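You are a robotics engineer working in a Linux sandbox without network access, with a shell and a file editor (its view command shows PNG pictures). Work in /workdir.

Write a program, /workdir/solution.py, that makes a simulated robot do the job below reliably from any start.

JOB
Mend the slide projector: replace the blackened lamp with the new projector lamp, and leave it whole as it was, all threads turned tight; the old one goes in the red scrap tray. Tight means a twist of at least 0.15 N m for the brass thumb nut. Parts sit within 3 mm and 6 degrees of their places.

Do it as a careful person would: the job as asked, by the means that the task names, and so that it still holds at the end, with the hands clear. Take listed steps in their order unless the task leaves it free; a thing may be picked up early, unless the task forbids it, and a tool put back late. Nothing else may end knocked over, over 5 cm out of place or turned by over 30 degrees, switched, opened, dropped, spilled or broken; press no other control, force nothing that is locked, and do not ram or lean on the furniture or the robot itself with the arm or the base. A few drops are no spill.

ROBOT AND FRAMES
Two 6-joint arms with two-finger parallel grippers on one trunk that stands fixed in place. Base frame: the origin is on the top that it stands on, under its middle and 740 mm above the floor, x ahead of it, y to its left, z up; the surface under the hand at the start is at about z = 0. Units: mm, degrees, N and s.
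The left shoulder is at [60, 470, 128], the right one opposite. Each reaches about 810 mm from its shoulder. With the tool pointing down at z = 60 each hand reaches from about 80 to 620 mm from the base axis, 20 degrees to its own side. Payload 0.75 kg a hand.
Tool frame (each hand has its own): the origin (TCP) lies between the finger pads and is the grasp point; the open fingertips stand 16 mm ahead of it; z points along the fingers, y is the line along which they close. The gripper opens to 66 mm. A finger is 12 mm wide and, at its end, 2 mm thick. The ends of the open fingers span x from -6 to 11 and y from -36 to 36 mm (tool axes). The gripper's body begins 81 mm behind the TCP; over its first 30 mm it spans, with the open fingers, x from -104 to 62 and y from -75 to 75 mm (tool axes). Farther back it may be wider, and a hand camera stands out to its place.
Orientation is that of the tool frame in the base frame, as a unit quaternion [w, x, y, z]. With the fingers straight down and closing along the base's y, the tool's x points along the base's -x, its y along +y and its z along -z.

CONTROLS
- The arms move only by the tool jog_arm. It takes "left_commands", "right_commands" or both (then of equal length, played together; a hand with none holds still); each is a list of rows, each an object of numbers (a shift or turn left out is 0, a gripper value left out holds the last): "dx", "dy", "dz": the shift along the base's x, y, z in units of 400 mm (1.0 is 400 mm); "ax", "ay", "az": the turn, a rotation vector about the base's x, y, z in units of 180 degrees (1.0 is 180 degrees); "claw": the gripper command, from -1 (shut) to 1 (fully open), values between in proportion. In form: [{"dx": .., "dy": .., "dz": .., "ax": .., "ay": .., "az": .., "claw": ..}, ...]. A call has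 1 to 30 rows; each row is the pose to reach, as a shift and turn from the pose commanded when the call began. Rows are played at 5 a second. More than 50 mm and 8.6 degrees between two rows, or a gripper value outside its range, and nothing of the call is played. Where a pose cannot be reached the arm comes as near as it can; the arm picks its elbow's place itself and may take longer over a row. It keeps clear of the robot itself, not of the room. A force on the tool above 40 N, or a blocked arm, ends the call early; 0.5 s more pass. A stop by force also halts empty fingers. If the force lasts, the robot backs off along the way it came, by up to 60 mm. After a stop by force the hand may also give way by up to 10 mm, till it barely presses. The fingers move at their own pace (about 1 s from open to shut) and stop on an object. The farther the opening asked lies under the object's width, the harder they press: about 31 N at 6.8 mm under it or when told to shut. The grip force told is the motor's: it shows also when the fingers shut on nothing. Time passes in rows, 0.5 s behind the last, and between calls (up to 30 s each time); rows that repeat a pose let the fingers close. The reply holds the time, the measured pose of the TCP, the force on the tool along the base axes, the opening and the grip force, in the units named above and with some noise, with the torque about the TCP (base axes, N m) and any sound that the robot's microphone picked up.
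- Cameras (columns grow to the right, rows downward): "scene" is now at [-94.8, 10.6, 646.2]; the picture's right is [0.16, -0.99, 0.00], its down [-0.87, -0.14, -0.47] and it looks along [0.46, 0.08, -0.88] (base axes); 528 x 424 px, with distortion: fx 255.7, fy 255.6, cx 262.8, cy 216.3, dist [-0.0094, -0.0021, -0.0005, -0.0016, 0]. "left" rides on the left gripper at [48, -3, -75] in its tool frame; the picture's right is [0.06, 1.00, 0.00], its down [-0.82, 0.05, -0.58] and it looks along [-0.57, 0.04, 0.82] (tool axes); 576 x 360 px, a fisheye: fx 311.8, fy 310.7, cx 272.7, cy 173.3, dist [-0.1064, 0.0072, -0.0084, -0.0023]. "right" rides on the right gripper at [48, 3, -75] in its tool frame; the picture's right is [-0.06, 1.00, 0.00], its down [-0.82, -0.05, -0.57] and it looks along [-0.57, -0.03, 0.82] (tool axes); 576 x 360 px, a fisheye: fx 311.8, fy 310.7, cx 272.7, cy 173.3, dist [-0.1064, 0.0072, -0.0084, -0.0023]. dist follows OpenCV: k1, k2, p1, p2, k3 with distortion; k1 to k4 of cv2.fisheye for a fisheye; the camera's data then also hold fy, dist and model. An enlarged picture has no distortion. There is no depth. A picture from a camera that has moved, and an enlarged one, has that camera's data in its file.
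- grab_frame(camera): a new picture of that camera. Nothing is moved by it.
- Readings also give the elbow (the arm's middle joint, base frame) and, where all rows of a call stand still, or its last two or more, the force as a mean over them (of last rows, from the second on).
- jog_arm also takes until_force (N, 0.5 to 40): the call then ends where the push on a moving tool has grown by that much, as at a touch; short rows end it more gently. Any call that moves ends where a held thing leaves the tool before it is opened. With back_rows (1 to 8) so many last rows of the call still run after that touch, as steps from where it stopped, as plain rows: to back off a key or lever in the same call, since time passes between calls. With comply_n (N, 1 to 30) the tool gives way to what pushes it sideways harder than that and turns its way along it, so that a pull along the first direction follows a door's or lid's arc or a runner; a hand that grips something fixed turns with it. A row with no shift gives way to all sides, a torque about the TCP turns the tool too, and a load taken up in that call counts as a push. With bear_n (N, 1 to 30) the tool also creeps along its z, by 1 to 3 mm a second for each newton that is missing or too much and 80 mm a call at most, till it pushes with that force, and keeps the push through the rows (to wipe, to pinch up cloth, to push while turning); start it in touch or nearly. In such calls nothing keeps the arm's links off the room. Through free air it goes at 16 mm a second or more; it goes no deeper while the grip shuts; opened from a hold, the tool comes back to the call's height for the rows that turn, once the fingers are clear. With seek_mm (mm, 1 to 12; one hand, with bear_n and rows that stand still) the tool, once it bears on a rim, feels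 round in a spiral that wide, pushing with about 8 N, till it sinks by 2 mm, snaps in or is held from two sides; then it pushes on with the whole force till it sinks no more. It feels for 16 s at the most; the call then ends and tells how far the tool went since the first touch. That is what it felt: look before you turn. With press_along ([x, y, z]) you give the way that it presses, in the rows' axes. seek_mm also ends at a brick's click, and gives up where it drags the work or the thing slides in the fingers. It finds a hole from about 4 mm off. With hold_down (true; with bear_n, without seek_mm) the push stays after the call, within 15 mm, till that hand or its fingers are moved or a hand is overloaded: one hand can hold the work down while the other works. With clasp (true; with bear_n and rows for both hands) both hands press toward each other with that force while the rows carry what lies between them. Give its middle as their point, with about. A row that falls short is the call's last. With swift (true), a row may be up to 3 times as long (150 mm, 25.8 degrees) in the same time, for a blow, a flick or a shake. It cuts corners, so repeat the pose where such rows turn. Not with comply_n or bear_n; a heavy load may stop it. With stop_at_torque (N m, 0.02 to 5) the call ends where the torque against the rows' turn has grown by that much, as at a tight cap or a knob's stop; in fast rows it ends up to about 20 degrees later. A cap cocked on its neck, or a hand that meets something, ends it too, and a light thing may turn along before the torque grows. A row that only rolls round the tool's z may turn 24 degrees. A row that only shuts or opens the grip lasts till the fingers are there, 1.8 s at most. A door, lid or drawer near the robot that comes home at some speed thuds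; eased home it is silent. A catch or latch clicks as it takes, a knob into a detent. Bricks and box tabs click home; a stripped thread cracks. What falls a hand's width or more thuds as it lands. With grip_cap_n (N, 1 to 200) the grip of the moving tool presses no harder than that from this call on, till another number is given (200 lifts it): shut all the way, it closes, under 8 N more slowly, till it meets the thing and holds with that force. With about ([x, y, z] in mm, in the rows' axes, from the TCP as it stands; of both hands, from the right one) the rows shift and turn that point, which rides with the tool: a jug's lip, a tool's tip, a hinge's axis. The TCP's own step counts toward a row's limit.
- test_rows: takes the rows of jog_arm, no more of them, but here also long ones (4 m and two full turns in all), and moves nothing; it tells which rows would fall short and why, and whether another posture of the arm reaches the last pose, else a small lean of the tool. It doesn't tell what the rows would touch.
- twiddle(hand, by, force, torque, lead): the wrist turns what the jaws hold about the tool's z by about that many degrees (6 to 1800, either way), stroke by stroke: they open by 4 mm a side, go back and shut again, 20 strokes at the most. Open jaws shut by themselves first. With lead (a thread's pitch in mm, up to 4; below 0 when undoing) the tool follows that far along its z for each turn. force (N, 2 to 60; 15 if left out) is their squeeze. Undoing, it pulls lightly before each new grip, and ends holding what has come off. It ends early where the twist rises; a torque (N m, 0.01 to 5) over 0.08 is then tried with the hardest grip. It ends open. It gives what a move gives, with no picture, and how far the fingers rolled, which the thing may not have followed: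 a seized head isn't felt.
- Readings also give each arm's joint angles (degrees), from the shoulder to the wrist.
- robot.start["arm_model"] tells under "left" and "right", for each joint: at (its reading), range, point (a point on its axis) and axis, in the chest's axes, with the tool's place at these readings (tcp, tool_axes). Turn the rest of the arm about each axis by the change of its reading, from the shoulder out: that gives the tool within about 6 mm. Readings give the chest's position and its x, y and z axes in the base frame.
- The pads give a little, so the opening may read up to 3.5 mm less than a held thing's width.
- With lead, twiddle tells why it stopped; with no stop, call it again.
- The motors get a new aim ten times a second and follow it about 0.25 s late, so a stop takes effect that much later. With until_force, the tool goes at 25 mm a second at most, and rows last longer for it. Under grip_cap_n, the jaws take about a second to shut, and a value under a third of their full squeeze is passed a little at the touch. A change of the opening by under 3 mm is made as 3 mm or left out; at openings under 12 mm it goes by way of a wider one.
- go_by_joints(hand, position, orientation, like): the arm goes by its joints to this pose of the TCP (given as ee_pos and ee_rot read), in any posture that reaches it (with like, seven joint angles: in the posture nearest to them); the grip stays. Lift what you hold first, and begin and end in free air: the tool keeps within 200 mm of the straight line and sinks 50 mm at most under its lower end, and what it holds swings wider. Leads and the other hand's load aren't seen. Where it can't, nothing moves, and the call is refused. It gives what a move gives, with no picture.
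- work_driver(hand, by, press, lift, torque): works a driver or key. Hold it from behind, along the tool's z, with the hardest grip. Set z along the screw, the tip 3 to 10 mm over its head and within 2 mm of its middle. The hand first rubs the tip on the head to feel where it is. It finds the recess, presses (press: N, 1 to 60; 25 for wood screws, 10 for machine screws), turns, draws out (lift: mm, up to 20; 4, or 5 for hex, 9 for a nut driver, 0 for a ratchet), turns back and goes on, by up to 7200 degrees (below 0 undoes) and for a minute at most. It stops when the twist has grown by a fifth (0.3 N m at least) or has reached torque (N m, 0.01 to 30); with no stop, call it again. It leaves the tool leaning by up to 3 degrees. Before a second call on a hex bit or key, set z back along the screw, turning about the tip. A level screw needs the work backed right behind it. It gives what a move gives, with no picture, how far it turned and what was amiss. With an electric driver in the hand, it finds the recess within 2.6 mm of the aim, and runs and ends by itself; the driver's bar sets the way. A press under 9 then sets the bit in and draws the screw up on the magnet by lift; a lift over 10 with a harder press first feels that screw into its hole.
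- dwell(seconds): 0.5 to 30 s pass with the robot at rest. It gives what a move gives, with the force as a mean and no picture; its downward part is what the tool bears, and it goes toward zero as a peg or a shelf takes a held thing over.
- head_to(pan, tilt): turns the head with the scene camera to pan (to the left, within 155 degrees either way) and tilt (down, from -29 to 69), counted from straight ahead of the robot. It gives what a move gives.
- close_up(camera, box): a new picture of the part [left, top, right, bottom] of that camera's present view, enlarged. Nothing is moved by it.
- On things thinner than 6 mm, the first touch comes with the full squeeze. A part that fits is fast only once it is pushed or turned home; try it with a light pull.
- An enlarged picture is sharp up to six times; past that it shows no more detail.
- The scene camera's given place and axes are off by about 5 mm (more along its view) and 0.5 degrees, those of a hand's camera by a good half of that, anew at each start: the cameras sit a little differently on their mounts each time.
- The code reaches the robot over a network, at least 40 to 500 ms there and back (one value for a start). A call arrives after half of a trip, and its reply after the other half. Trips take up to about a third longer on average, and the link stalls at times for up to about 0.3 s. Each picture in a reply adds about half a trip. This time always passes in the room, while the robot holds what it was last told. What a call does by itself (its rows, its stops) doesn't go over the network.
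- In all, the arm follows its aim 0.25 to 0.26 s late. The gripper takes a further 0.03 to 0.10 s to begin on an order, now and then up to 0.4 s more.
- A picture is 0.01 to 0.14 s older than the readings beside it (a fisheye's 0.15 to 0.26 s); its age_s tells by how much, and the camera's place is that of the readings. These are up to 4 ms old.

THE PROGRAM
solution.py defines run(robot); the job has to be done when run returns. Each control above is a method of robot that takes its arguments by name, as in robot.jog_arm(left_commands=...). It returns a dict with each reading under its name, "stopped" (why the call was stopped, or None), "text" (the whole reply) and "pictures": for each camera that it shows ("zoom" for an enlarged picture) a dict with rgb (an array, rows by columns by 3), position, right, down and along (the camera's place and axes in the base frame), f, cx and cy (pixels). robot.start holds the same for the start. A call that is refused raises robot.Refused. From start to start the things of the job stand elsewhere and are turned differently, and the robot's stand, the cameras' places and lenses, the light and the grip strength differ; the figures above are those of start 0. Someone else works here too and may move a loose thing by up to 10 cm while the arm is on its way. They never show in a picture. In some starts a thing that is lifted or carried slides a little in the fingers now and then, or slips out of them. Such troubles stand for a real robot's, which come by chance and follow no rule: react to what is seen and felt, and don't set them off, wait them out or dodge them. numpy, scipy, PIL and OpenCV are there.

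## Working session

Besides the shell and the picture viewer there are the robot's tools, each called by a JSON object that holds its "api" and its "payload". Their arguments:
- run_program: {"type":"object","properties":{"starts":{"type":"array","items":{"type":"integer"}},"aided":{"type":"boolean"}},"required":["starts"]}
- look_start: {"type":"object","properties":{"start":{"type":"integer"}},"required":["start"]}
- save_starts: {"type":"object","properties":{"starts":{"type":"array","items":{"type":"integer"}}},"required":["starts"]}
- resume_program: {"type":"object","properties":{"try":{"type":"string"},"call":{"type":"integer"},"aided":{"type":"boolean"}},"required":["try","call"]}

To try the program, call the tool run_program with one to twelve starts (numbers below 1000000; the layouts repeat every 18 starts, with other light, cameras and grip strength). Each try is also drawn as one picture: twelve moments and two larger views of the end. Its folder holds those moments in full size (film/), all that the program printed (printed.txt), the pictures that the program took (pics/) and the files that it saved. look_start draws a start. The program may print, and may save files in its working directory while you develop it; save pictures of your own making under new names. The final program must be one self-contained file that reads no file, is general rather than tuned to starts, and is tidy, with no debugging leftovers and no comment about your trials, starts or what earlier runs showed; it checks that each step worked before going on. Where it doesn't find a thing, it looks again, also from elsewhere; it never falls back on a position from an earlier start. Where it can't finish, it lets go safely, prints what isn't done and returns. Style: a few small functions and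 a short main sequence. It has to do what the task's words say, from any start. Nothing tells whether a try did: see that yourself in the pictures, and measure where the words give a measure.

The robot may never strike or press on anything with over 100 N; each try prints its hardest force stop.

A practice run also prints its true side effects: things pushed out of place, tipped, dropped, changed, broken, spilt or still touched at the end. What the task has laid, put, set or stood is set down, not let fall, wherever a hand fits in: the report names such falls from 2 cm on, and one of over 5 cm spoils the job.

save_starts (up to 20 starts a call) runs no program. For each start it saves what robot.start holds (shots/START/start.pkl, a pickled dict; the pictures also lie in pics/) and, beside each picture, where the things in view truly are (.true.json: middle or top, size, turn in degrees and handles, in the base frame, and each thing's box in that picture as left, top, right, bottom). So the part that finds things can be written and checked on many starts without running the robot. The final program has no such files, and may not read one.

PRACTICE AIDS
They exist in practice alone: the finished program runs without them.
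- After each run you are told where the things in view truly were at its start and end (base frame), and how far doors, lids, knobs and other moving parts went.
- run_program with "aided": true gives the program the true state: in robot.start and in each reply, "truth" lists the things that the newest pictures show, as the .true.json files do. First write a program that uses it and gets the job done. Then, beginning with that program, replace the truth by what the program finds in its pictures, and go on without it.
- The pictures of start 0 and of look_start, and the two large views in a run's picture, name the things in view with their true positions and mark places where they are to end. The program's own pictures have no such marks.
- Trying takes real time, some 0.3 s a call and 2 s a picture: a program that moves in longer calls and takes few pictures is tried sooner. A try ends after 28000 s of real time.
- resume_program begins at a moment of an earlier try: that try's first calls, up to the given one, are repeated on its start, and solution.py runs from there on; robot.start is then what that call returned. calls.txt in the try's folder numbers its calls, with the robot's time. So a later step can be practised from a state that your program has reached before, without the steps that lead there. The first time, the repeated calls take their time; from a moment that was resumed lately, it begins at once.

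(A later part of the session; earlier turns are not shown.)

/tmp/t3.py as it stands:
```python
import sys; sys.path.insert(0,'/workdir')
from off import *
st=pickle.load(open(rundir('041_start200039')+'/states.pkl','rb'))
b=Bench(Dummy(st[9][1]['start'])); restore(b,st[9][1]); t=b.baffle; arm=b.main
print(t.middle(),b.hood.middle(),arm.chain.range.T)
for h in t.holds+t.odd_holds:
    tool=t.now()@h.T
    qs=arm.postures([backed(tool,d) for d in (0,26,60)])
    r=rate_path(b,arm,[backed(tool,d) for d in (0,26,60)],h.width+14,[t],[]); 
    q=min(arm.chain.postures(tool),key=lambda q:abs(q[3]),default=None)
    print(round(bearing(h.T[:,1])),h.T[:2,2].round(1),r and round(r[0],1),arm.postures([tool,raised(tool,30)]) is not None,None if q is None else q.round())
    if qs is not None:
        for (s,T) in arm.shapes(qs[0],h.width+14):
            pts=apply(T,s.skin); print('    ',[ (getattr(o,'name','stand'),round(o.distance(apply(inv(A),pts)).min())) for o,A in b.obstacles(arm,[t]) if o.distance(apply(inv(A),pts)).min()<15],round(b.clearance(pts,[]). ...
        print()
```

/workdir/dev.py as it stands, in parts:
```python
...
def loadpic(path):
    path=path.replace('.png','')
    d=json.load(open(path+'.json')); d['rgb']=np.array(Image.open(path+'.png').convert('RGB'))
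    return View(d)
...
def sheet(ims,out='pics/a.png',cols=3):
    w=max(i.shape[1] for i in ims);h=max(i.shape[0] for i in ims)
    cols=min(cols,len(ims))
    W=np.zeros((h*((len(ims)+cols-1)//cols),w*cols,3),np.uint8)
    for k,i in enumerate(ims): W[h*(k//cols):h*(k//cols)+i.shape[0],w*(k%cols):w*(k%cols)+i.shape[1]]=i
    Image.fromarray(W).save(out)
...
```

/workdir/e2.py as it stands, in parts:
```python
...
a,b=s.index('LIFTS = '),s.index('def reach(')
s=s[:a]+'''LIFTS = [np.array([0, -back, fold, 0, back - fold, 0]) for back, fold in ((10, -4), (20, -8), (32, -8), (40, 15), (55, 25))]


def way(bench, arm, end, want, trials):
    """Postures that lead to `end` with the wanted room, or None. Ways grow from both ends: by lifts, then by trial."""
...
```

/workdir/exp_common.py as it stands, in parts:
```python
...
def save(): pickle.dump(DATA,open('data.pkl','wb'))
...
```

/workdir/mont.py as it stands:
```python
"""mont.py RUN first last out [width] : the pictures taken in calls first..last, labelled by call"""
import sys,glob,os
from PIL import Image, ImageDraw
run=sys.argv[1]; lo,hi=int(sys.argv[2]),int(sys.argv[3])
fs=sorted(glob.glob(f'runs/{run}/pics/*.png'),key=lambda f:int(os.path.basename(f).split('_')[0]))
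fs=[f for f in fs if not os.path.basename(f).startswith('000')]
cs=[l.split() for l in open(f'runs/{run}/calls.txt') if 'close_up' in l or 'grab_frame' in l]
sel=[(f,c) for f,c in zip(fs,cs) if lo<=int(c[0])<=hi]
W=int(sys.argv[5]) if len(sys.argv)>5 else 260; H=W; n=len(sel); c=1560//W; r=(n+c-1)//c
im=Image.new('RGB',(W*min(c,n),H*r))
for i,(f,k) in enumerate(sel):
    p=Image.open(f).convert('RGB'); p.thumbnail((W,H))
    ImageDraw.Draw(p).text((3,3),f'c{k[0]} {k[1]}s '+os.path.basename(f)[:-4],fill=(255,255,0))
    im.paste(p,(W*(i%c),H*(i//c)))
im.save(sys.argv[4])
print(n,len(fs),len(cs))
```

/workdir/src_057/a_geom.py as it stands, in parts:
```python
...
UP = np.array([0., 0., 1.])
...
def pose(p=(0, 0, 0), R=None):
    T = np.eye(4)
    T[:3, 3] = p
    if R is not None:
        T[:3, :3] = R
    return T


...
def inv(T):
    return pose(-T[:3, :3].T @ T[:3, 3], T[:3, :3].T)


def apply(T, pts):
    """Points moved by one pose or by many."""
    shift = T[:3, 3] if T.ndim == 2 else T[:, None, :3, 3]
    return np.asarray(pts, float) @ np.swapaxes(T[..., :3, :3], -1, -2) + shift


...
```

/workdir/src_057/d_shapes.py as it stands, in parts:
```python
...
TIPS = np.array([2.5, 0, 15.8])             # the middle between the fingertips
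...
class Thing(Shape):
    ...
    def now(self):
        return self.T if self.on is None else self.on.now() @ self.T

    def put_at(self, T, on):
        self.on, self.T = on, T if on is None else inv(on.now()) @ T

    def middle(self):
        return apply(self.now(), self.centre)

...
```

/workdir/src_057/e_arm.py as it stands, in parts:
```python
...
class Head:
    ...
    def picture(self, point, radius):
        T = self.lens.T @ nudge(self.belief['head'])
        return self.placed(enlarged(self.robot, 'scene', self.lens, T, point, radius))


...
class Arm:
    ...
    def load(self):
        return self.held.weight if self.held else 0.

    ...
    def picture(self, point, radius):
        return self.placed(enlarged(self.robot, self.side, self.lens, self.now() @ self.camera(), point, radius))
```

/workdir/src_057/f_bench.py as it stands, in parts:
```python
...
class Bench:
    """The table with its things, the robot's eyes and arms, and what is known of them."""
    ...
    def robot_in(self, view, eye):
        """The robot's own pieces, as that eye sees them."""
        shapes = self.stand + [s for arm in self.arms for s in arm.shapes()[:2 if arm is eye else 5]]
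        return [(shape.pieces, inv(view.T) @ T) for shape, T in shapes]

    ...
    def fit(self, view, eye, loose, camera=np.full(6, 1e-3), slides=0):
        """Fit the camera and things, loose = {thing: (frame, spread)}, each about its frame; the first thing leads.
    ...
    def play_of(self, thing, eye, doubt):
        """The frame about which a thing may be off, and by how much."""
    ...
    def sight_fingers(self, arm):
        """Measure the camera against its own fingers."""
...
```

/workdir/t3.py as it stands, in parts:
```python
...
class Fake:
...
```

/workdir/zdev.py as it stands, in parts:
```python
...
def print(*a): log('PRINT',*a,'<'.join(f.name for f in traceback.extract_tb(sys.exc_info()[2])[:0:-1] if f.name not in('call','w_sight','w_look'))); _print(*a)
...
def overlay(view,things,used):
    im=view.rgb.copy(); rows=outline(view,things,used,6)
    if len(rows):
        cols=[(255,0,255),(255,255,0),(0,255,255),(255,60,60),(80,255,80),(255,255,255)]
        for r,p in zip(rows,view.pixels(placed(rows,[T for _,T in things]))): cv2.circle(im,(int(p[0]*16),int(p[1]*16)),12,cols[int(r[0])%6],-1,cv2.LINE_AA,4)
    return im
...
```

{"api": "run_program", "payload": {"starts": [700012,700013,700014,700015,700016,700017,700018,700019,700020,700021,700022,700023]}}

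```text
start 700012: the program ran to its end; ended at 1046 s after 691 calls; force stops 0; side effects: none; picture: runs/057_start700012/film.png
truly, at the start (base frame, mm): slide projector middle [189.0, -67.0, 87.0], turned 69.0 degrees; lamp hood middle [166.0, -128.0, 107.0], turned 69.0 degrees; new projector lamp middle [203.0, 292.0, 24.0], turned 88.0 degrees; brass thumb nut middle [202.0, -142.0, 178.0], turned 69.0 degrees; brass thumb nut middle [131.0, -115.0, 178.0], turned 69.0 degrees; scrap top [224.0, -307.0, 4.0], turned 59.0 degrees; red scrap tray middle [224.0, -307.0, 15.0], turned 59.0 degrees; spare lamp parts board middle [202.0, 247.0, 11.0], turned 107.0 degrees; toaster browning dial middle [320.0, -732.0, 38.0], turned to 100.0 degrees (shut 0.0, open 250.0); toaster cancel button middle [380.0, -735.0, 38.0], slid to -0.0 (shut 0.0, open 2.0)
truly, at the end (base frame, mm): slide projector middle [189.0, -67.0, 87.0], turned 69.0 degrees; lamp hood middle [167.0, -128.0, 106.0], turned 69.0 degrees; new projector lamp middle [166.0, -128.0, 79.0], turned 95.0 degrees; brass thumb nut middle [202.0, -142.0, 178.0], turned 110.0 degrees; brass thumb nut middle [131.0, -115.0, 178.0], turned 104.0 degrees; blackened lamp middle [228.0, -304.0, 20.0], turned 13.0 degrees; scrap top [224.0, -307.0, 4.0], turned 59.0 degrees; red scrap tray middle [224.0, -307.0, 15.0], turned 59.0 degrees; toaster browning dial middle [320.0, -732.0, 38.0], turned to 100.0 degrees (shut 0.0, open 250.0); spare lamp parts board middle [202.0, 247.0, 11.0], turned 107.0 degrees; toaster cancel button middle [380.0, -735.0, 38.0], slid to -0.0 (shut 0.0, open 2.0); toaster lever middle [350.0, -841.0, 126.0], slid to -0.0 (shut 0.0, open 76.0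)
truly, parts that move: toaster browning dial turns from 0 (shut) to 250 (open) degrees: 100 at the start, 100 to 100 on the way, 100 at the end; toaster cancel button slides from 0 (shut) to 2 (open) mm: -0 at the start, -0 to -0 on the way, -0 at the end; toaster lever slides from 0 (shut) to 76 (open) mm: -0 at the start, -0 to -0 on the way, -0 at the end
Done.

start 700013: the program ran to its end; ended at 969 s after 736 calls; force stops 0; side effects: none; picture: runs/057_start700013/film.png
truly, at the start (base frame, mm): slide projector middle [253.0, 118.0, 87.0], turned 13.0 degrees; lamp hood middle [189.0, 103.0, 107.0], turned 13.0 degrees; new projector lamp middle [335.0, 381.0, 16.0], turned -60.0 degrees; brass thumb nut middle [197.0, 66.0, 178.0], turned 13.0 degrees; brass thumb nut middle [180.0, 140.0, 178.0], turned 13.0 degrees; scrap top [61.0, -152.0, 4.0], turned 82.0 degrees; spare lamp parts board middle [433.0, 258.0, 11.0], turned 56.0 degrees
truly, at the end (base frame, mm): slide projector middle [253.0, 118.0, 87.0], turned 13.0 degrees; lamp hood middle [189.0, 102.0, 106.0], turned 13.0 degrees; new projector lamp middle [189.0, 103.0, 79.0], turned 159.0 degrees; brass thumb nut middle [197.0, 66.0, 178.0], turned 50.0 degrees; brass thumb nut middle [180.0, 140.0, 178.0], turned 40.0 degrees; blackened lamp middle [65.0, -150.0, 20.0], turned 84.0 degrees; scrap top [62.0, -159.0, 4.0], turned 82.0 degrees; spare lamp parts board middle [433.0, 258.0, 11.0], turned 56.0 degrees
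Done.

start 700014: the program ran to its end; ended at 1093 s after 623 calls; force stops 0; side effects: none; picture: runs/057_start700014/film.png
truly, at the start (base frame, mm): slide projector middle [181.0, -22.0, 87.0], turned 84.0 degrees; lamp hood middle [174.0, -88.0, 107.0], turned 84.0 degrees; new projector lamp middle [109.0, 261.0, 24.0], turned -17.0 degrees; brass thumb nut middle [212.0, -92.0, 178.0], turned 84.0 degrees; brass thumb nut middle [137.0, -84.0, 178.0], turned 84.0 degrees; scrap top [155.0, -295.0, 4.0], turned 56.0 degrees; red scrap tray middle [155.0, -295.0, 15.0], turned 56.0 degrees
truly, at the end (base frame, mm): slide projector middle [182.0, -22.0, 87.0], turned 84.0 degrees; lamp hood middle [175.0, -88.0, 106.0], turned 83.0 degrees; new projector lamp middle [174.0, -88.0, 79.0], turned 143.0 degrees; brass thumb nut middle [212.0, -92.0, 178.0], turned 123.0 degrees; brass thumb nut middle [137.0, -83.0, 178.0], turned 126.0 degrees; blackened lamp middle [153.0, -295.0, 20.0], turned 116.0 degrees; scrap top [155.0, -295.0, 4.0], turned 56.0 degrees; toaster browning dial middle [270.0, -682.0, 38.0], turned to 100.0 degrees (shut 0.0, open 250.0); toaster cancel button middle [330.0, -685.0, 38.0], slid to -0.0 (shut 0.0, open 2.0); toaster lever middle [300.0, -791.0, 126.0], slid to -0.0 (shut 0.0, open 76.0); red scrap tray middle [155.0, -295.0, 15.0], turned 56.0 degrees; toaster middle [300.0, -822.0, 95.0], turned 180.0 degrees; spare lamp parts board middle [80.0, 252.0, 11.0], turned 65.0 degrees
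truly, parts that move: toaster browning dial turns from 0 (shut) to 250 (open) degrees: 100 at the start, 100 to 100 on the way, 100 at the end; toaster cancel button slides from 0 (shut) to 2 (open) mm: -0 at the start, -0 to -0 on the way, -0 at the end; toaster lever slides from 0 (shut) to 76 (open) mm: -0 at the start, -0 to -0 on the way, -0 at the end; kettle switch turns from 0 (shut) to 14 (open) degrees: 0 at the start, 0 to 0 on the way, 0 at the end
Done.

start 700015: the program ran to its end; ended at 1244 s after 728 calls; force stops 0; side effects: none; picture: runs/057_start700015/film.png
truly, at the start (base frame, mm): slide projector middle [215.0, 105.0, 87.0], turned 19.0 degrees; lamp hood middle [152.0, 84.0, 107.0], turned 19.0 degrees; new projector lamp middle [417.0, 273.0, 24.0], turned 12.0 degrees; brass thumb nut middle [164.0, 48.0, 178.0], turned 19.0 degrees; brass thumb nut middle [140.0, 120.0, 178.0], turned 19.0 degrees; scrap top [20.0, -179.0, 4.0], turned 42.0 degrees; spare lamp parts board middle [467.0, 273.0, 11.0], turned 43.0 degrees
truly, at the end (base frame, mm): slide projector middle [215.0, 105.0, 87.0], turned 19.0 degrees; lamp hood middle [152.0, 83.0, 106.0], turned 19.0 degrees; new projector lamp middle [152.0, 84.0, 79.0], turned 100.0 degrees; brass thumb nut middle [164.0, 48.0, 178.0], turned 64.0 degrees; brass thumb nut middle [140.0, 120.0, 178.0], turned 65.0 degrees; blackened lamp middle [9.0, -159.0, 20.0], turned 132.0 degrees; scrap top [20.0, -178.0, 4.0], turned 42.0 degrees; spare lamp parts board middle [467.0, 273.0, 11.0], turned 43.0 degrees
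Done.

start 700016: the program ran to its end; ended at 1064 s after 792 calls; force stops 0; side effects: none; picture: runs/057_start700016/film.png
truly, at the start (base frame, mm): slide projector middle [216.0, 128.0, 87.0], turned 2.0 degrees; lamp hood middle [150.0, 125.0, 107.0], turned 2.0 degrees; new projector lamp middle [428.0, 285.0, 24.0], turned -30.0 degrees; brass thumb nut middle [151.0, 87.0, 178.0], turned 2.0 degrees; brass thumb nut middle [148.0, 163.0, 178.0], turned 2.0 degrees; scrap top [31.0, -219.0, 4.0], turned 9.0 degrees; spare lamp parts board middle [459.0, 251.0, 11.0], turned 24.0 degrees
truly, at the end (base frame, mm): slide projector middle [216.0, 127.0, 87.0], turned 2.0 degrees; lamp hood middle [150.0, 124.0, 106.0], turned 3.0 degrees; brass thumb nut middle [151.0, 87.0, 178.0], turned 167.0 degrees; brass thumb nut middle [148.0, 163.0, 178.0], turned 38.0 degrees; blackened lamp middle [28.0, -224.0, 20.0], turned -22.0 degrees; scrap top [25.0, -218.0, 4.0], turned 10.0 degrees; spare lamp parts board middle [459.0, 251.0, 11.0], turned 24.0 degrees
truly, parts that move: toaster browning dial turns from 0 (shut) to 250 (open) degrees: 100 at the start, 100 to 100 on the way, 100 at the end
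Trouble: there is no room to take the thumb nut
Done.

start 700017: the program ran to its end; ended at 1186 s after 705 calls; force stops 0; side effects: none; picture: runs/057_start700017/film.png
truly, at the start (base frame, mm): slide projector middle [219.0, 84.0, 87.0], turned -117.0 degrees; lamp hood middle [249.0, 143.0, 107.0], turned -117.0 degrees; new projector lamp middle [268.0, -227.0, 24.0], turned -141.0 degrees; brass thumb nut middle [215.0, 160.0, 178.0], turned -117.0 degrees; brass thumb nut middle [283.0, 126.0, 178.0], turned -117.0 degrees; scrap top [332.0, 326.0, 4.0], turned -62.0 degrees; red scrap tray middle [332.0, 326.0, 15.0], turned -62.0 degrees; projector leaflet middle [612.0, 389.0, 133.0], turned -83.0 degrees; spare lamp parts board middle [301.0, -228.0, 11.0], turned -59.0 degrees
truly, at the end (base frame, mm): slide projector middle [219.0, 84.0, 87.0], turned -117.0 degrees; lamp hood middle [249.0, 143.0, 106.0], turned -117.0 degrees; new projector lamp middle [249.0, 143.0, 79.0], turned -57.0 degrees; brass thumb nut middle [215.0, 160.0, 178.0], turned -78.0 degrees; brass thumb nut middle [283.0, 126.0, 178.0], turned -118.0 degrees; blackened lamp middle [328.0, 332.0, 20.0], turned 11.0 degrees; scrap top [332.0, 327.0, 4.0], turned -62.0 degrees; red scrap tray middle [332.0, 327.0, 15.0], turned -62.0 degrees; spare lamp parts board middle [301.0, -228.0, 11.0], turned -59.0 degrees; projector leaflet middle [612.0, 389.0, 133.0], turned -83.0 degrees; toaster browning dial middle [130.0, 732.0, 38.0], turned to 100.0 degrees (shut 0.0, open 250.0)
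truly, parts that move: toaster browning dial turns from 0 (shut) to 250 (open) degrees: 100 at the start, 100 to 100 on the way, 100 at the end; toaster cancel button slides from 0 (shut) to 2 (open) mm: -0 at the start, -0 to -0 on the way, -0 at the end
Trouble: the fingers met something at the heat baffle
Done.

start 700018: the program ran to its end; ended at 1392 s after 791 calls; force stops 0; side effects: none; picture: runs/057_start700018/film.png
truly, at the start (base frame, mm): slide projector middle [199.0, -66.0, 87.0], turned -49.0 degrees; lamp hood middle [155.0, -16.0, 107.0], turned -49.0 degrees; new projector lamp middle [103.0, -280.0, 24.0], turned -77.0 degrees; brass thumb nut middle [127.0, -41.0, 178.0], turned -49.0 degrees; brass thumb nut middle [184.0, 9.0, 178.0], turned -49.0 degrees; scrap top [51.0, 254.0, 4.0], turned -85.0 degrees; projector leaflet middle [389.0, 338.0, 133.0], turned -93.0 degrees; spare lamp parts board middle [111.0, -311.0, 11.0], turned -114.0 degrees; typewriter 1 key middle [385.0, 822.0, 78.0], slid to -0.0 (shut 0.0, open 10.0)
truly, at the end (base frame, mm): slide projector middle [199.0, -66.0, 87.0], turned -49.0 degrees; lamp hood middle [156.0, -15.0, 106.0], turned -49.0 degrees; brass thumb nut middle [127.0, -41.0, 178.0], turned -4.0 degrees; brass thumb nut middle [184.0, 9.0, 178.0], turned -11.0 degrees; blackened lamp middle [42.0, 249.0, 20.0], turned 5.0 degrees; scrap top [51.0, 254.0, 4.0], turned -85.0 degrees; projector leaflet middle [389.0, 338.0, 133.0], turned -93.0 degrees; spare lamp parts board middle [111.0, -311.0, 11.0], turned -114.0 degrees
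truly, parts that move: typewriter 1 key slides from 0 (shut) to 10 (open) mm: -0 at the start, -0 to -0 on the way, -0 at the end
Done.

start 700019: the program ran to its end; ended at 1090 s after 681 calls; force stops 0; side effects: none; picture: runs/057_start700019/film.png
truly, at the start (base frame, mm): slide projector middle [160.0, 110.0, 87.0], turned -81.0 degrees; lamp hood middle [150.0, 176.0, 107.0], turned -81.0 degrees; new projector lamp middle [177.0, -152.0, 16.0], turned -74.0 degrees; brass thumb nut middle [112.0, 170.0, 178.0], turned -81.0 degrees; brass thumb nut middle [187.0, 181.0, 178.0], turned -81.0 degrees; scrap top [226.0, 348.0, 4.0], turned -114.0 degrees; red scrap tray middle [226.0, 348.0, 15.0], turned -114.0 degrees; spare lamp parts board middle [233.0, -308.0, 11.0], turned -79.0 degrees; projector leaflet middle [550.0, 386.0, 133.0], turned -98.0 degrees
truly, at the end (base frame, mm): slide projector middle [160.0, 110.0, 87.0], turned -81.0 degrees; lamp hood middle [149.0, 174.0, 106.0], turned -81.0 degrees; new projector lamp middle [150.0, 176.0, 79.0], turned -3.0 degrees; brass thumb nut middle [112.0, 170.0, 178.0], turned -40.0 degrees; brass thumb nut middle [188.0, 181.0, 178.0], turned -134.0 degrees; blackened lamp middle [225.0, 340.0, 20.0], turned 138.0 degrees; scrap top [226.0, 348.0, 4.0], turned -114.0 degrees; red scrap tray middle [226.0, 348.0, 15.0], turned -114.0 degrees; spare lamp parts board middle [233.0, -308.0, 11.0], turned -79.0 degrees; projector leaflet middle [550.0, 386.0, 133.0], turned -98.0 degrees
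truly, parts that move: toaster browning dial turns from 0 (shut) to 250 (open) degrees: 100 at the start, 100 to 100 on the way, 100 at the end
Done.

start 700020: the program ran to its end; ended at 1031 s after 678 calls; force stops 0; side effects: none; picture: runs/057_start700020/film.png
truly, at the start (base frame, mm): slide projector middle [149.0, 99.0, 87.0], turned -87.0 degrees; lamp hood middle [146.0, 164.0, 107.0], turned -87.0 degrees; new projector lamp middle [234.0, -230.0, 24.0], turned -48.0 degrees; brass thumb nut middle [108.0, 163.0, 178.0], turned -87.0 degrees; brass thumb nut middle [184.0, 166.0, 178.0], turned -87.0 degrees; scrap top [260.0, 330.0, 4.0], turned -104.0 degrees; red scrap tray middle [260.0, 330.0, 15.0], turned -104.0 degrees; projector leaflet middle [563.0, 394.0, 133.0], turned -96.0 degrees; spare lamp parts board middle [268.0, -240.0, 11.0], turned -69.0 degrees
truly, at the end (base frame, mm): slide projector middle [149.0, 98.0, 87.0], turned -87.0 degrees; lamp hood middle [147.0, 163.0, 106.0], turned -87.0 degrees; new projector lamp middle [146.0, 164.0, 79.0], turned -22.0 degrees; brass thumb nut middle [108.0, 163.0, 178.0], turned -55.0 degrees; brass thumb nut middle [184.0, 166.0, 178.0], turned -44.0 degrees; blackened lamp middle [248.0, 331.0, 20.0], turned 154.0 degrees; scrap top [260.0, 329.0, 4.0], turned -104.0 degrees; red scrap tray middle [260.0, 329.0, 15.0], turned -104.0 degrees; projector leaflet middle [563.0, 394.0, 133.0], turned -96.0 degrees; spare lamp parts board middle [268.0, -240.0, 11.0], turned -69.0 degrees
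truly, parts that move: toaster browning dial turns from 0 (shut) to 250 (open) degrees: 100 at the start, 100 to 100 on the way, 100 at the end
Done.

start 700021: the program ran to its end; ended at 935 s after 653 calls; force stops 0; side effects: none; picture: runs/057_start700021/film.png
truly, at the start (base frame, mm): slide projector middle [185.0, 13.0, 87.0], turned -84.0 degrees; lamp hood middle [179.0, 79.0, 107.0], turned -84.0 degrees; new projector lamp middle [196.0, -228.0, 24.0], turned -127.0 degrees; brass thumb nut middle [141.0, 75.0, 178.0], turned -84.0 degrees; brass thumb nut middle [217.0, 83.0, 178.0], turned -84.0 degrees; scrap top [173.0, 290.0, 4.0], turned -111.0 degrees; red scrap tray middle [173.0, 290.0, 15.0], turned -111.0 degrees; spare lamp parts board middle [169.0, -263.0, 11.0], turned -74.0 degrees; projector leaflet middle [555.0, 399.0, 133.0], turned -96.0 degrees
truly, at the end (base frame, mm): slide projector middle [185.0, 13.0, 87.0], turned -84.0 degrees; lamp hood middle [180.0, 78.0, 106.0], turned -84.0 degrees; new projector lamp middle [179.0, 79.0, 79.0], turned -5.0 degrees; brass thumb nut middle [141.0, 75.0, 178.0], turned -45.0 degrees; brass thumb nut middle [217.0, 82.0, 178.0], turned -44.0 degrees; blackened lamp middle [160.0, 301.0, 20.0], turned 144.0 degrees; scrap top [173.0, 290.0, 4.0], turned -111.0 degrees; projector leaflet middle [555.0, 399.0, 133.0], turned -96.0 degrees; red scrap tray middle [173.0, 290.0, 15.0], turned -111.0 degrees; spare lamp parts board middle [169.0, -263.0, 11.0], turned -74.0 degrees
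truly, parts that move: toaster browning dial turns from 0 (shut) to 250 (open) degrees: 100 at the start, 100 to 100 on the way, 100 at the end
Done.

start 700022: the program ran to its end; ended at 1247 s after 984 calls; force stops 0; side effects: none; picture: runs/057_start700022/film.png
truly, at the start (base frame, mm): slide projector middle [246.0, 37.0, 87.0], turned -114.0 degrees; lamp hood middle [273.0, 97.0, 107.0], turned -114.0 degrees; new projector lamp middle [270.0, -278.0, 24.0], turned 91.0 degrees; brass thumb nut middle [239.0, 113.0, 178.0], turned -114.0 degrees; brass thumb nut middle [308.0, 81.0, 178.0], turned -114.0 degrees; scrap top [223.0, 345.0, 4.0], turned -68.0 degrees; red scrap tray middle [223.0, 345.0, 15.0], turned -68.0 degrees; spare lamp parts board middle [233.0, -244.0, 11.0], turned -77.0 degrees; projector leaflet middle [543.0, 413.0, 133.0], turned -89.0 degrees
truly, at the end (base frame, mm): slide projector middle [246.0, 37.0, 87.0], turned -114.0 degrees; lamp hood middle [274.0, 96.0, 107.0], turned -115.0 degrees; brass thumb nut middle [339.0, 242.0, 16.0], turned -18.0 degrees; brass thumb nut middle [292.0, 61.0, 173.0], turned -79.0 degrees; blackened lamp middle [214.0, 355.0, 20.0], turned -26.0 degrees; scrap top [223.0, 345.0, 4.0], turned -68.0 degrees; red scrap tray middle [223.0, 345.0, 15.0], turned -68.0 degrees; projector leaflet middle [543.0, 413.0, 133.0], turned -89.0 degrees; spare lamp parts board middle [233.0, -243.0, 11.0], turned -77.0 degrees
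truly, parts that move: toaster browning dial turns from 0 (shut) to 250 (open) degrees: 100 at the start, 100 to 100 on the way, 100 at the end
Trouble: the thumb nut is not where it should be
Trouble: the thumb nut is not to be found
Trouble: the thumb nut is not to be found
Trouble: the thumb nut is not to be found
Trouble: the thumb nut is not to be found
Trouble: the thumb nut is not to be found
Trouble: the thumb nut is not to be found
Not done: fit the thumb nut, fit the thumb nut, scrap the old lamp, draw back

start 700023: the program ran to its end; ended at 905 s after 659 calls; force stops 0; side effects: none; picture: runs/057_start700023/film.png
truly, at the start (base frame, mm): slide projector middle [161.0, 0.0, 87.0], turned -79.0 degrees; lamp hood middle [149.0, 65.0, 107.0], turned -79.0 degrees; new projector lamp middle [92.0, -307.0, 24.0], turned -164.0 degrees; brass thumb nut middle [111.0, 58.0, 178.0], turned -79.0 degrees; brass thumb nut middle [186.0, 72.0, 178.0], turned -79.0 degrees; scrap top [70.0, 252.0, 4.0], turned -116.0 degrees; projector leaflet middle [407.0, 361.0, 133.0], turned -88.0 degrees; red scrap tray middle [70.0, 252.0, 15.0], turned -116.0 degrees; spare lamp parts board middle [117.0, -282.0, 11.0], turned -102.0 degrees
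truly, at the end (base frame, mm): slide projector middle [162.0, 0.0, 87.0], turned -80.0 degrees; lamp hood middle [151.0, 64.0, 106.0], turned -79.0 degrees; new projector lamp middle [150.0, 65.0, 79.0], turned -66.0 degrees; brass thumb nut middle [113.0, 58.0, 178.0], turned -37.0 degrees; brass thumb nut middle [187.0, 71.0, 178.0], turned -47.0 degrees; blackened lamp middle [73.0, 252.0, 20.0], turned -55.0 degrees; scrap top [70.0, 252.0, 4.0], turned -116.0 degrees; projector leaflet middle [407.0, 361.0, 133.0], turned -88.0 degrees; spare lamp parts board middle [117.0, -282.0, 11.0], turned -102.0 degrees
Done.
```

```bash
cd /workdir; awk '$2>690 && $2<860 {printf "%s %s %s;", $1,$2,substr($4,1,3)}' runs/057_start700022/calls.txt | cut -c1-3000; echo
```

```text
536 690.2 jog;537 690.2 clo;538 691.1 jog;539 691.9 jog;540 692.7 jog;541 693.7 jog;542 694.8 jog;543 695.5 jog;544 696.9 jog;545 697.7 jog;546 699.7 jog;547 700.9 jog;548 700.9 clo;549 703.2 jog;550 704.0 go_;551 708.5 jog;552 712.9 jog;553 717.3 jog;554 718.1 go_;555 720.5 jog;556 721.2 go_;557 721.3 clo;558 721.5 clo;559 723.2 jog;560 723.3 clo;561 724.2 jog;562 725.0 jog;563 725.8 jog;564 726.5 jog;565 727.3 jog;566 728.7 jog;567 729.5 jog;568 730.2 jog;569 731.0 jog;570 732.8 jog;571 733.8 jog;572 737.5 jog;573 741.2 jog;574 742.7 jog;575 743.5 jog;576 749.7 jog;577 750.5 jog;578 751.2 jog;579 752.2 jog;580 753.4 jog;581 754.4 jog;582 755.2 jog;583 756.1 jog;584 758.2 jog;585 761.0 go_;586 761.1 clo;587 761.2 clo;588 761.4 clo;589 761.8 gra;590 762.0 gra;591 763.9 hea;592 763.9 gra;593 764.0 gra;594 766.0 hea;595 766.1 gra;596 766.2 gra;597 769.7 hea;598 769.8 gra;599 769.9 gra;600 771.9 hea;601 771.9 gra;602 772.0 gra;603 774.9 hea;604 775.0 gra;605 776.8 go_;606 776.8 gra;607 777.0 clo;608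 781.3 go_;609 784.2 go_;610 784.2 gra;611 786.5 go_;612 788.4 go_;613 788.4 gra;614 790.9 go_;615 790.9 gra;616 793.3 go_;617 795.5 go_;618 795.6 gra;619 795.8 clo;620 800.9 go_;621 800.9 gra;622 803.3 go_;623 805.0 go_;624 805.1 gra;625 807.5 go_;626 807.5 gra;627 809.9 go_;628 811.5 go_;629 811.6 gra;630 814.0 go_;631 814.1 gra;632 814.2 clo;633 819.6 go_;634 821.9 go_;635 822.0 gra;636 824.4 go_;637 824.5 gra;638 826.9 go_;639 829.2 go_;640 829.3 gra;641 831.7 go_;642 831.7 gra;643 833.2 jog;644 834.2 jog;645 835.2 jog;646 836.2 jog;647 837.1 jog;648 837.9 jog;649 838.7 jog;650 839.5 jog;651 842.1 go_;652 842.2 clo;653 842.4 clo;654 842.5 gra;655 842.6 gra;656 844.5 hea;657 844.6 gra;658 844.7 gra;659 846.6 hea;660 846.7 gra;661 846.8 gra;662 850.4 hea;663 850.4 gra;664 850.5 gra;665 852.5 hea;666 852.6 gra;667 852.7 gra;668 855.5 hea;669 855.6 gra;670 857.4 go_;671 857.4 gra;672 857.6 clo;
```

View /workdir/runs/057_start700022/film.png

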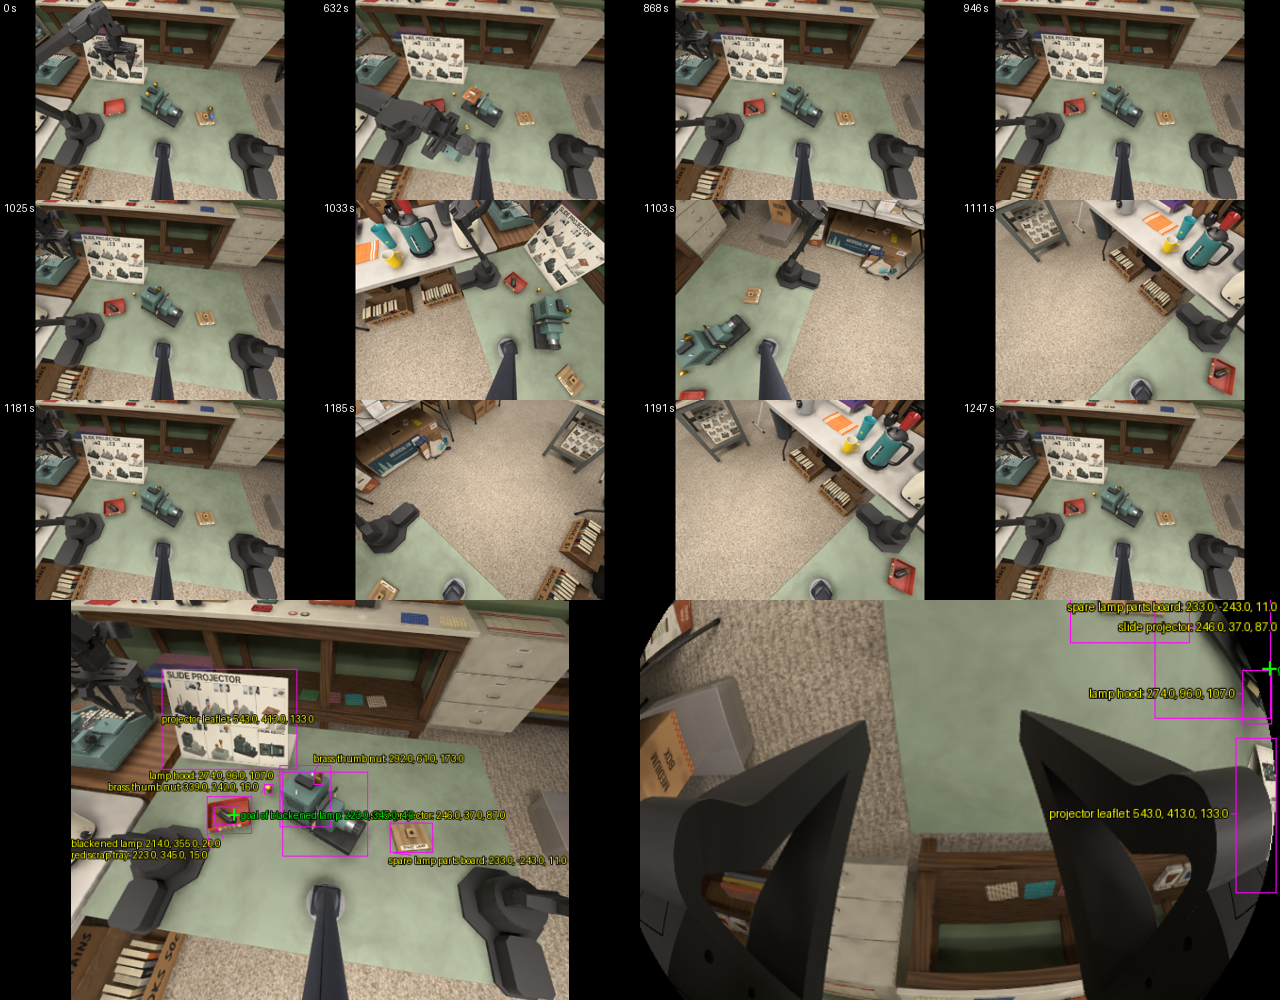

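```bash
cd /workdir && python3 mont.py 057_start700022 536 588 pics/a.png 390
```

```text
8 278 278
```

View /workdir/pics/a.png

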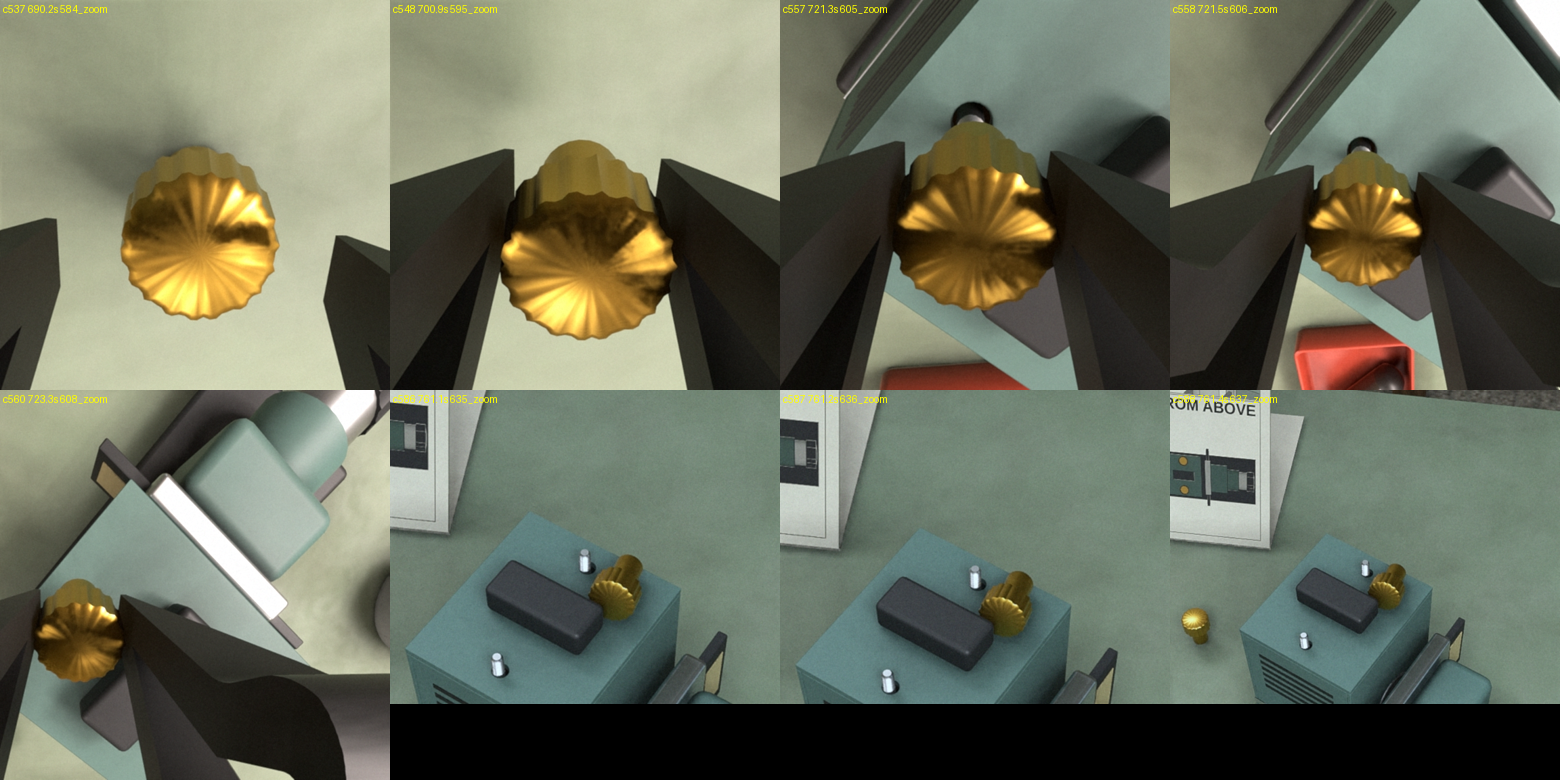

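```bash
cd /workdir && cat probe.py; cat > solution.py <<'E'
import numpy as np
def run(robot):
    s=robot.start
    print(s['left_ee_pos'],s['left_ee_rot'],s['left_gripper_width'],s['left_force'])
    for cam,box in (('left',[170,100,370,300]),('scene',[230,150,330,230])):
        r=robot.close_up(camera=cam,box=box)
        print(cam,[(x['name'][:9],x['centre'],x.get('tilt')) for x in r['truth'] if 'nut' in x['name'] or 'hood' in x['name']])
E
```

```text
def run(robot):
    s = robot.start
    print({k: v for k, v in s.items() if k.startswith('left_') or k in ('stopped', 'time_s')})
    robot.grab_frame(camera='left')
    robot.close_up(camera='scene', box=[150, 70, 290, 210])
```

{"api": "resume_program", "payload": {"try": "057_start700022", "call": 571, "aided": true}}

```text
start 700022: the program ran to its end; ended at 734 s after 2 calls; force stops 0; side effects: pj nut1 is still touched; picture: runs/058_start700022/film.png
truly, at the start (base frame, mm): slide projector middle [246.0, 37.0, 87.0], turned -114.0 degrees; lamp hood middle [273.0, 97.0, 107.0], turned -114.0 degrees; new projector lamp middle [270.0, -278.0, 24.0], turned 91.0 degrees; brass thumb nut middle [239.0, 113.0, 178.0], turned -114.0 degrees; brass thumb nut middle [308.0, 81.0, 178.0], turned -114.0 degrees; scrap top [223.0, 345.0, 4.0], turned -68.0 degrees; red scrap tray middle [223.0, 345.0, 15.0], turned -68.0 degrees; spare lamp parts board middle [233.0, -244.0, 11.0], turned -77.0 degrees; projector leaflet middle [543.0, 413.0, 133.0], turned -89.0 degrees
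truly, at the end (base frame, mm): slide projector middle [246.0, 37.0, 87.0], turned -114.0 degrees; copper heat baffle middle [272.0, 96.0, 147.0], turned -114.0 degrees; lamp hood middle [274.0, 96.0, 107.0], turned -115.0 degrees; new projector lamp middle [273.0, 97.0, 79.0], turned -33.0 degrees; brass thumb nut middle [339.0, 242.0, 16.0], turned -18.0 degrees; brass thumb nut middle [308.0, 75.0, 182.0], turned -40.0 degrees; blackened lamp middle [214.0, 355.0, 20.0], turned -26.0 degrees; scrap top [223.0, 345.0, 4.0], turned -68.0 degrees; red scrap tray middle [223.0, 345.0, 15.0], turned -68.0 degrees; spare lamp parts board middle [233.0, -243.0, 11.0], turned -77.0 degrees; projector leaflet middle [543.0, 413.0, 133.0], turned -89.0 degrees
truly, parts that move: toaster browning dial turns from 0 (shut) to 250 (open) degrees: 100 at the start, 100 to 100 on the way, 100 at the end; toaster cancel button slides from 0 (shut) to 2 (open) mm: -0 at the start, -0 to -0 on the way, -0 at the end
[308.0, 83.7, 195.7] [0.103, 0.767, -0.619, 0.132] 22.8 [4.7, -8.8, 3.3]
left [('lamp hood', [274.0, 96.0, 107.0], 0), ('brass thu', [339.0, 242.0, 16.0], 0), ('brass thu', [308.0, 75.0, 182.0], 24)]
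scene [('lamp hood', [274.0, 96.0, 107.0], 0), ('brass thu', [339.0, 242.0, 16.0], 0), ('brass thu', [308.0, 75.0, 182.0], 24)]
```

```bash
cd /workdir && cp final_057.py solution.py; ls runs/058*/pics | tail
```

```text
622_zoom.json
622_zoom.png
623_zoom.json
623_zoom.png
```

```bash
cd /workdir && python3 -c "
from PIL import Image
a=Image.open('runs/058_start700022/pics/622_zoom.png'); b=Image.open('runs/058_start700022/pics/623_zoom.png')
im=Image.new('RGB',(a.width+b.width,max(a.height,b.height))); im.paste(a,(0,0)); im.paste(b,(a.width,0)); im.save('pics/a.png')"
cat > t18.py <<'E'
from dev import *
import dev
run='057_start700022'
for n in (595,605,606,608):
    v=loadpic(f'runs/{run}/pics/{n}_zoom'); print(n,v.T[:3,3].round(1),v.T[:3,2].round(3),v.f)
E
python3 t18.py
```

```text
595 [147.   65.1 133.5] [-0.32  0.49 -0.81] [909.4 909.4]
605 [326.   35.7 288.7] [-0.18  0.57 -0.81] [902. 902.]
606 [326.   35.7 288.7] [-0.18  0.57 -0.81] [646.1 646.1]
608 [315.5  65.4 293.7] [-0.1   0.28 -0.96] [495.3 495.3]
```

View /workdir/pics/a.png

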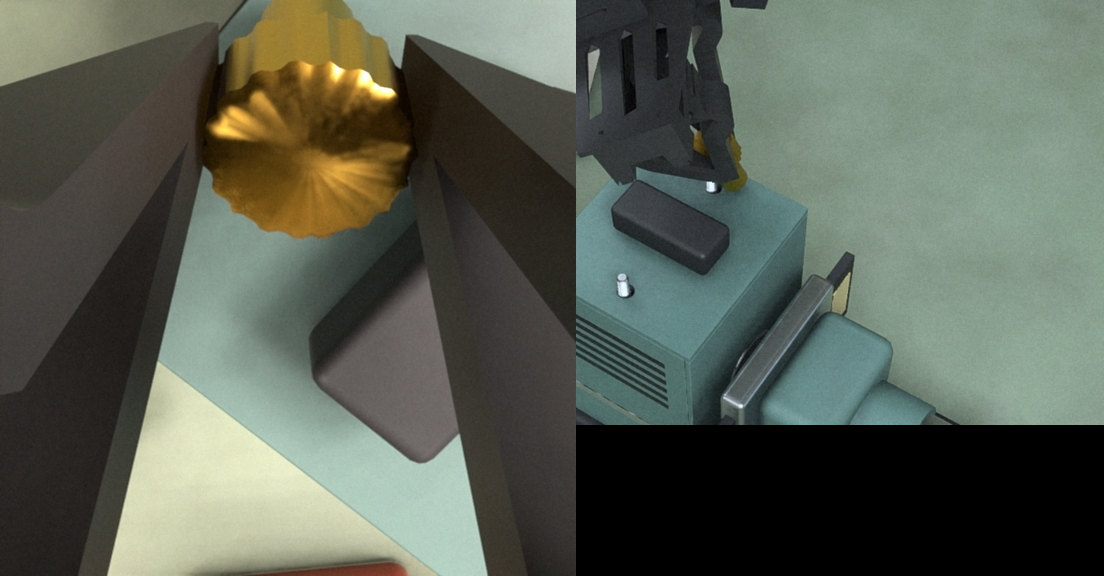

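```bash
cd /workdir && cat t3.py | head -30; cat > t18.py <<'E'
from t3 import *
run='057_start700022'
b=Bench(Fake(2)); arm=b.arms[0]; nut=b.nuts[0]
for t in b.things: t.on,t.T=None,None
def view(n):
    v=loadpic(f'runs/{run}/pics/{n}_zoom'); return v
# the wide picture gives the camera's own axes
import glob
fs=sorted(glob.glob(f'runs/{run}/pics/*.json'),key=lambda f:int(os.path.basename(f).split('_')[0]))
print([os.path.basename(f) for f in fs[:12]])
print(json.load(open(f'runs/{run}/pics/605_zoom.json')))
E
python3 t18.py
```

```text
from dev import *
class Fake:
    class Refused(Exception): pass
    def __init__(s,i): s.start=pickle.load(open(f'shots/{i}/start.pkl','rb'))
def truebench(i):
    r=Fake(i); b=Bench(r); t=truth(i)
    b.projector.T=flat(*t['hood']['centre'][:2],0,t['hood']['yaw'])
    tr=t.get('tray',t.get('scrap')); b.tray.T=flat(*tr.get('centre',tr.get('top'))[:2],0,tr['yaw'])
    bd=t['board']; b.board.T=flat(*bd.get('centre',bd.get('top'))[:2],0,bd['yaw'])
    l=t['lamp']; b.new.T=flat(*l['centre'],l['yaw']-90)@spin(1,90)@pose(-43.7*UP)
    return b
if __name__=='__main__':
  ims=[]
  pass
['000_left.json', '000_scene.json', '000_right.json', '002_scene.json', '003_zoom.json', '004_zoom.json', '006_zoom.json', '010_zoom.json', '012_zoom.json', '014_zoom.json', '017_zoom.json', '019_zoom.json']
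{'position': [326.0, 35.7, 288.7], 'right': [-0.9589, -0.2835, 0.0129], 'down': [-0.2209, 0.7742, 0.5931], 'along': [-0.1781, 0.5658, -0.805], 'f': 902.0, 'cx': 274.1, 'cy': 417.5, 'age_s': 0.196}
```

{"api": "save_starts", "payload": {"starts": [700022]}}

```text
shots/700022: start.pkl, pics/000_scene.true.json, pics/000_right.true.json, pics/000_left.true.json
```

```bash
cd /workdir && cat > t18.py <<'E'
from t3 import *
run='057_start700022'
class R(Fake):
    def close_up(s,camera,box):
        n=s.next.pop(0) if len(s.next)>1 else s.next[0]; p=f'runs/{run}/pics/{n:03d}_zoom'
        d=json.load(open(p+'.json')); d['rgb']=np.array(Image.open(p+'.png').convert('RGB')); return {'pictures':{'zoom':d}}
r=R(700022); b=Bench(r); arm=b.arms[0]; nut=b.nuts[0]
for t in b.things: t.on,t.T=None,None
arm.width=30; r.next=[6]; b.sight_fingers(arm); print(b.belief['left'][30:])
arm.width=22.8; arm.held=nut; nut.on=arm; nut.T=inv(nut.holds[0].T)
def show(tag,s): print(tag,round(s,2),'tips in nut',apply(inv(nut.T),TIPS).round(1),'axis',nut.T[:3,2].round(2))
ims=[]
def pic(n):
    r.next=[n]; return arm.picture(nut.middle(),30)
def ov(v): ims.append(overlay(v,[(nut.pieces,inv(v.T)@nut.now())]+b.robot_in(v,arm),.7,used=[0]))
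def one(n,doubt):
    v=pic(n); loose={nut:b.play_of(nut,arm,doubt)}
    f,s,P=b.fit(v,arm,loose,slides=2.5*doubt*(doubt>2)); was=nut.T; nut.put_at(P[0],arm); show(f'{n} d{doubt}',s); ov(v); T=nut.T; nut.T=was; return T
if __name__=='__main__':
    show('nominal',0)
    nut.T=one(595,1.)
    one(605,1.); T=one(606,7.)
    T0=nut.T
    for dz in (3,6,9,12):
        nut.T=pose(dz*UP)@T0; print(dz,end=' '); one(606,1.)
    sheet(ims,'pics/a.png',4)
E
python3 t18.py
```

```text
Traceback (most recent call last):
  File "/workdir/t18.py", line 9, in <module>
    arm.width=30; r.next=[6]; b.sight_fingers(arm); print(b.belief['left'][30:])
                              ~~~~~~~~~~~~~~~^^^^^
  File "/workdir/src/f_bench.py", line 155, in sight_fingers
    self.learn((arm.side,), lambda x: x[30:] - mount - fit.x[:6], noise)
    ~~~~~~~~~~^^^^^^^^^^^^^^^^^^^^^^^^^^^^^^^^^^^^^^^^^^^^^^^^^^^^^^^^^^
  File "/workdir/src/f_bench.py", line 139, in learn
    self.projector.T = self.projector.T @ flat(x, y, 0, yaw)
                       ~~~~~~~~~~~~~~~~~^~~~~~~~~~~~~~~~~~~~
ValueError: matmul: Input operand 0 does not have enough dimensions (has 0, gufunc core with signature (n?,k),(k,m?)->(n?,m?) requires 1)
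```

View /workdir/pics/a.png

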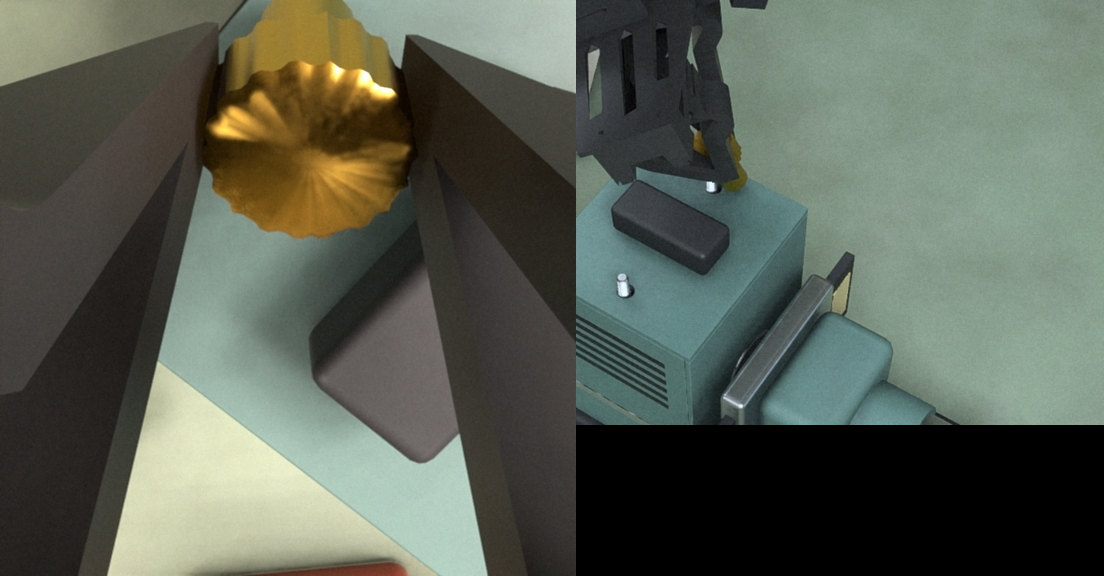

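```bash
cd /workdir && sed -i 's/^arm.width=30; r.next/b.projector.T=flat(2000,0); arm.width=30; r.next/' t18.py && python3 t18.py
```

```text
[-1.62  0.29  2.57  0.3   0.15 -0.14]
nominal 0 tips in nut [-2.5  0.  13. ] axis [ 0.  0. -1.]
595 d1.0 0.78 tips in nut [-1.9  0.3 10.1] axis [-0.    0.02 -1.  ]
605 d1.0 0.74 tips in nut [-2.2  0.4 15.8] axis [-0.09  0.02 -1.  ]
606 d7.0 0.74 tips in nut [-1.6  0.2 14.8] axis [-0.01  0.   -1.  ]
3 606 d1.0 0.71 tips in nut [-1.6  0.2 14.7] axis [-0.01  0.   -1.  ]
6 606 d1.0 0.74 tips in nut [-1.8  0.2 15.1] axis [-0.01  0.   -1.  ]
9 606 d1.0 0.7 tips in nut [-2.   0.1 15.5] axis [-0.02  0.01 -1.  ]
12 606 d1.0 0.57 tips in nut [-1.2  0.3 21.8] axis [ 0.08  0.02 -1.  ]
```

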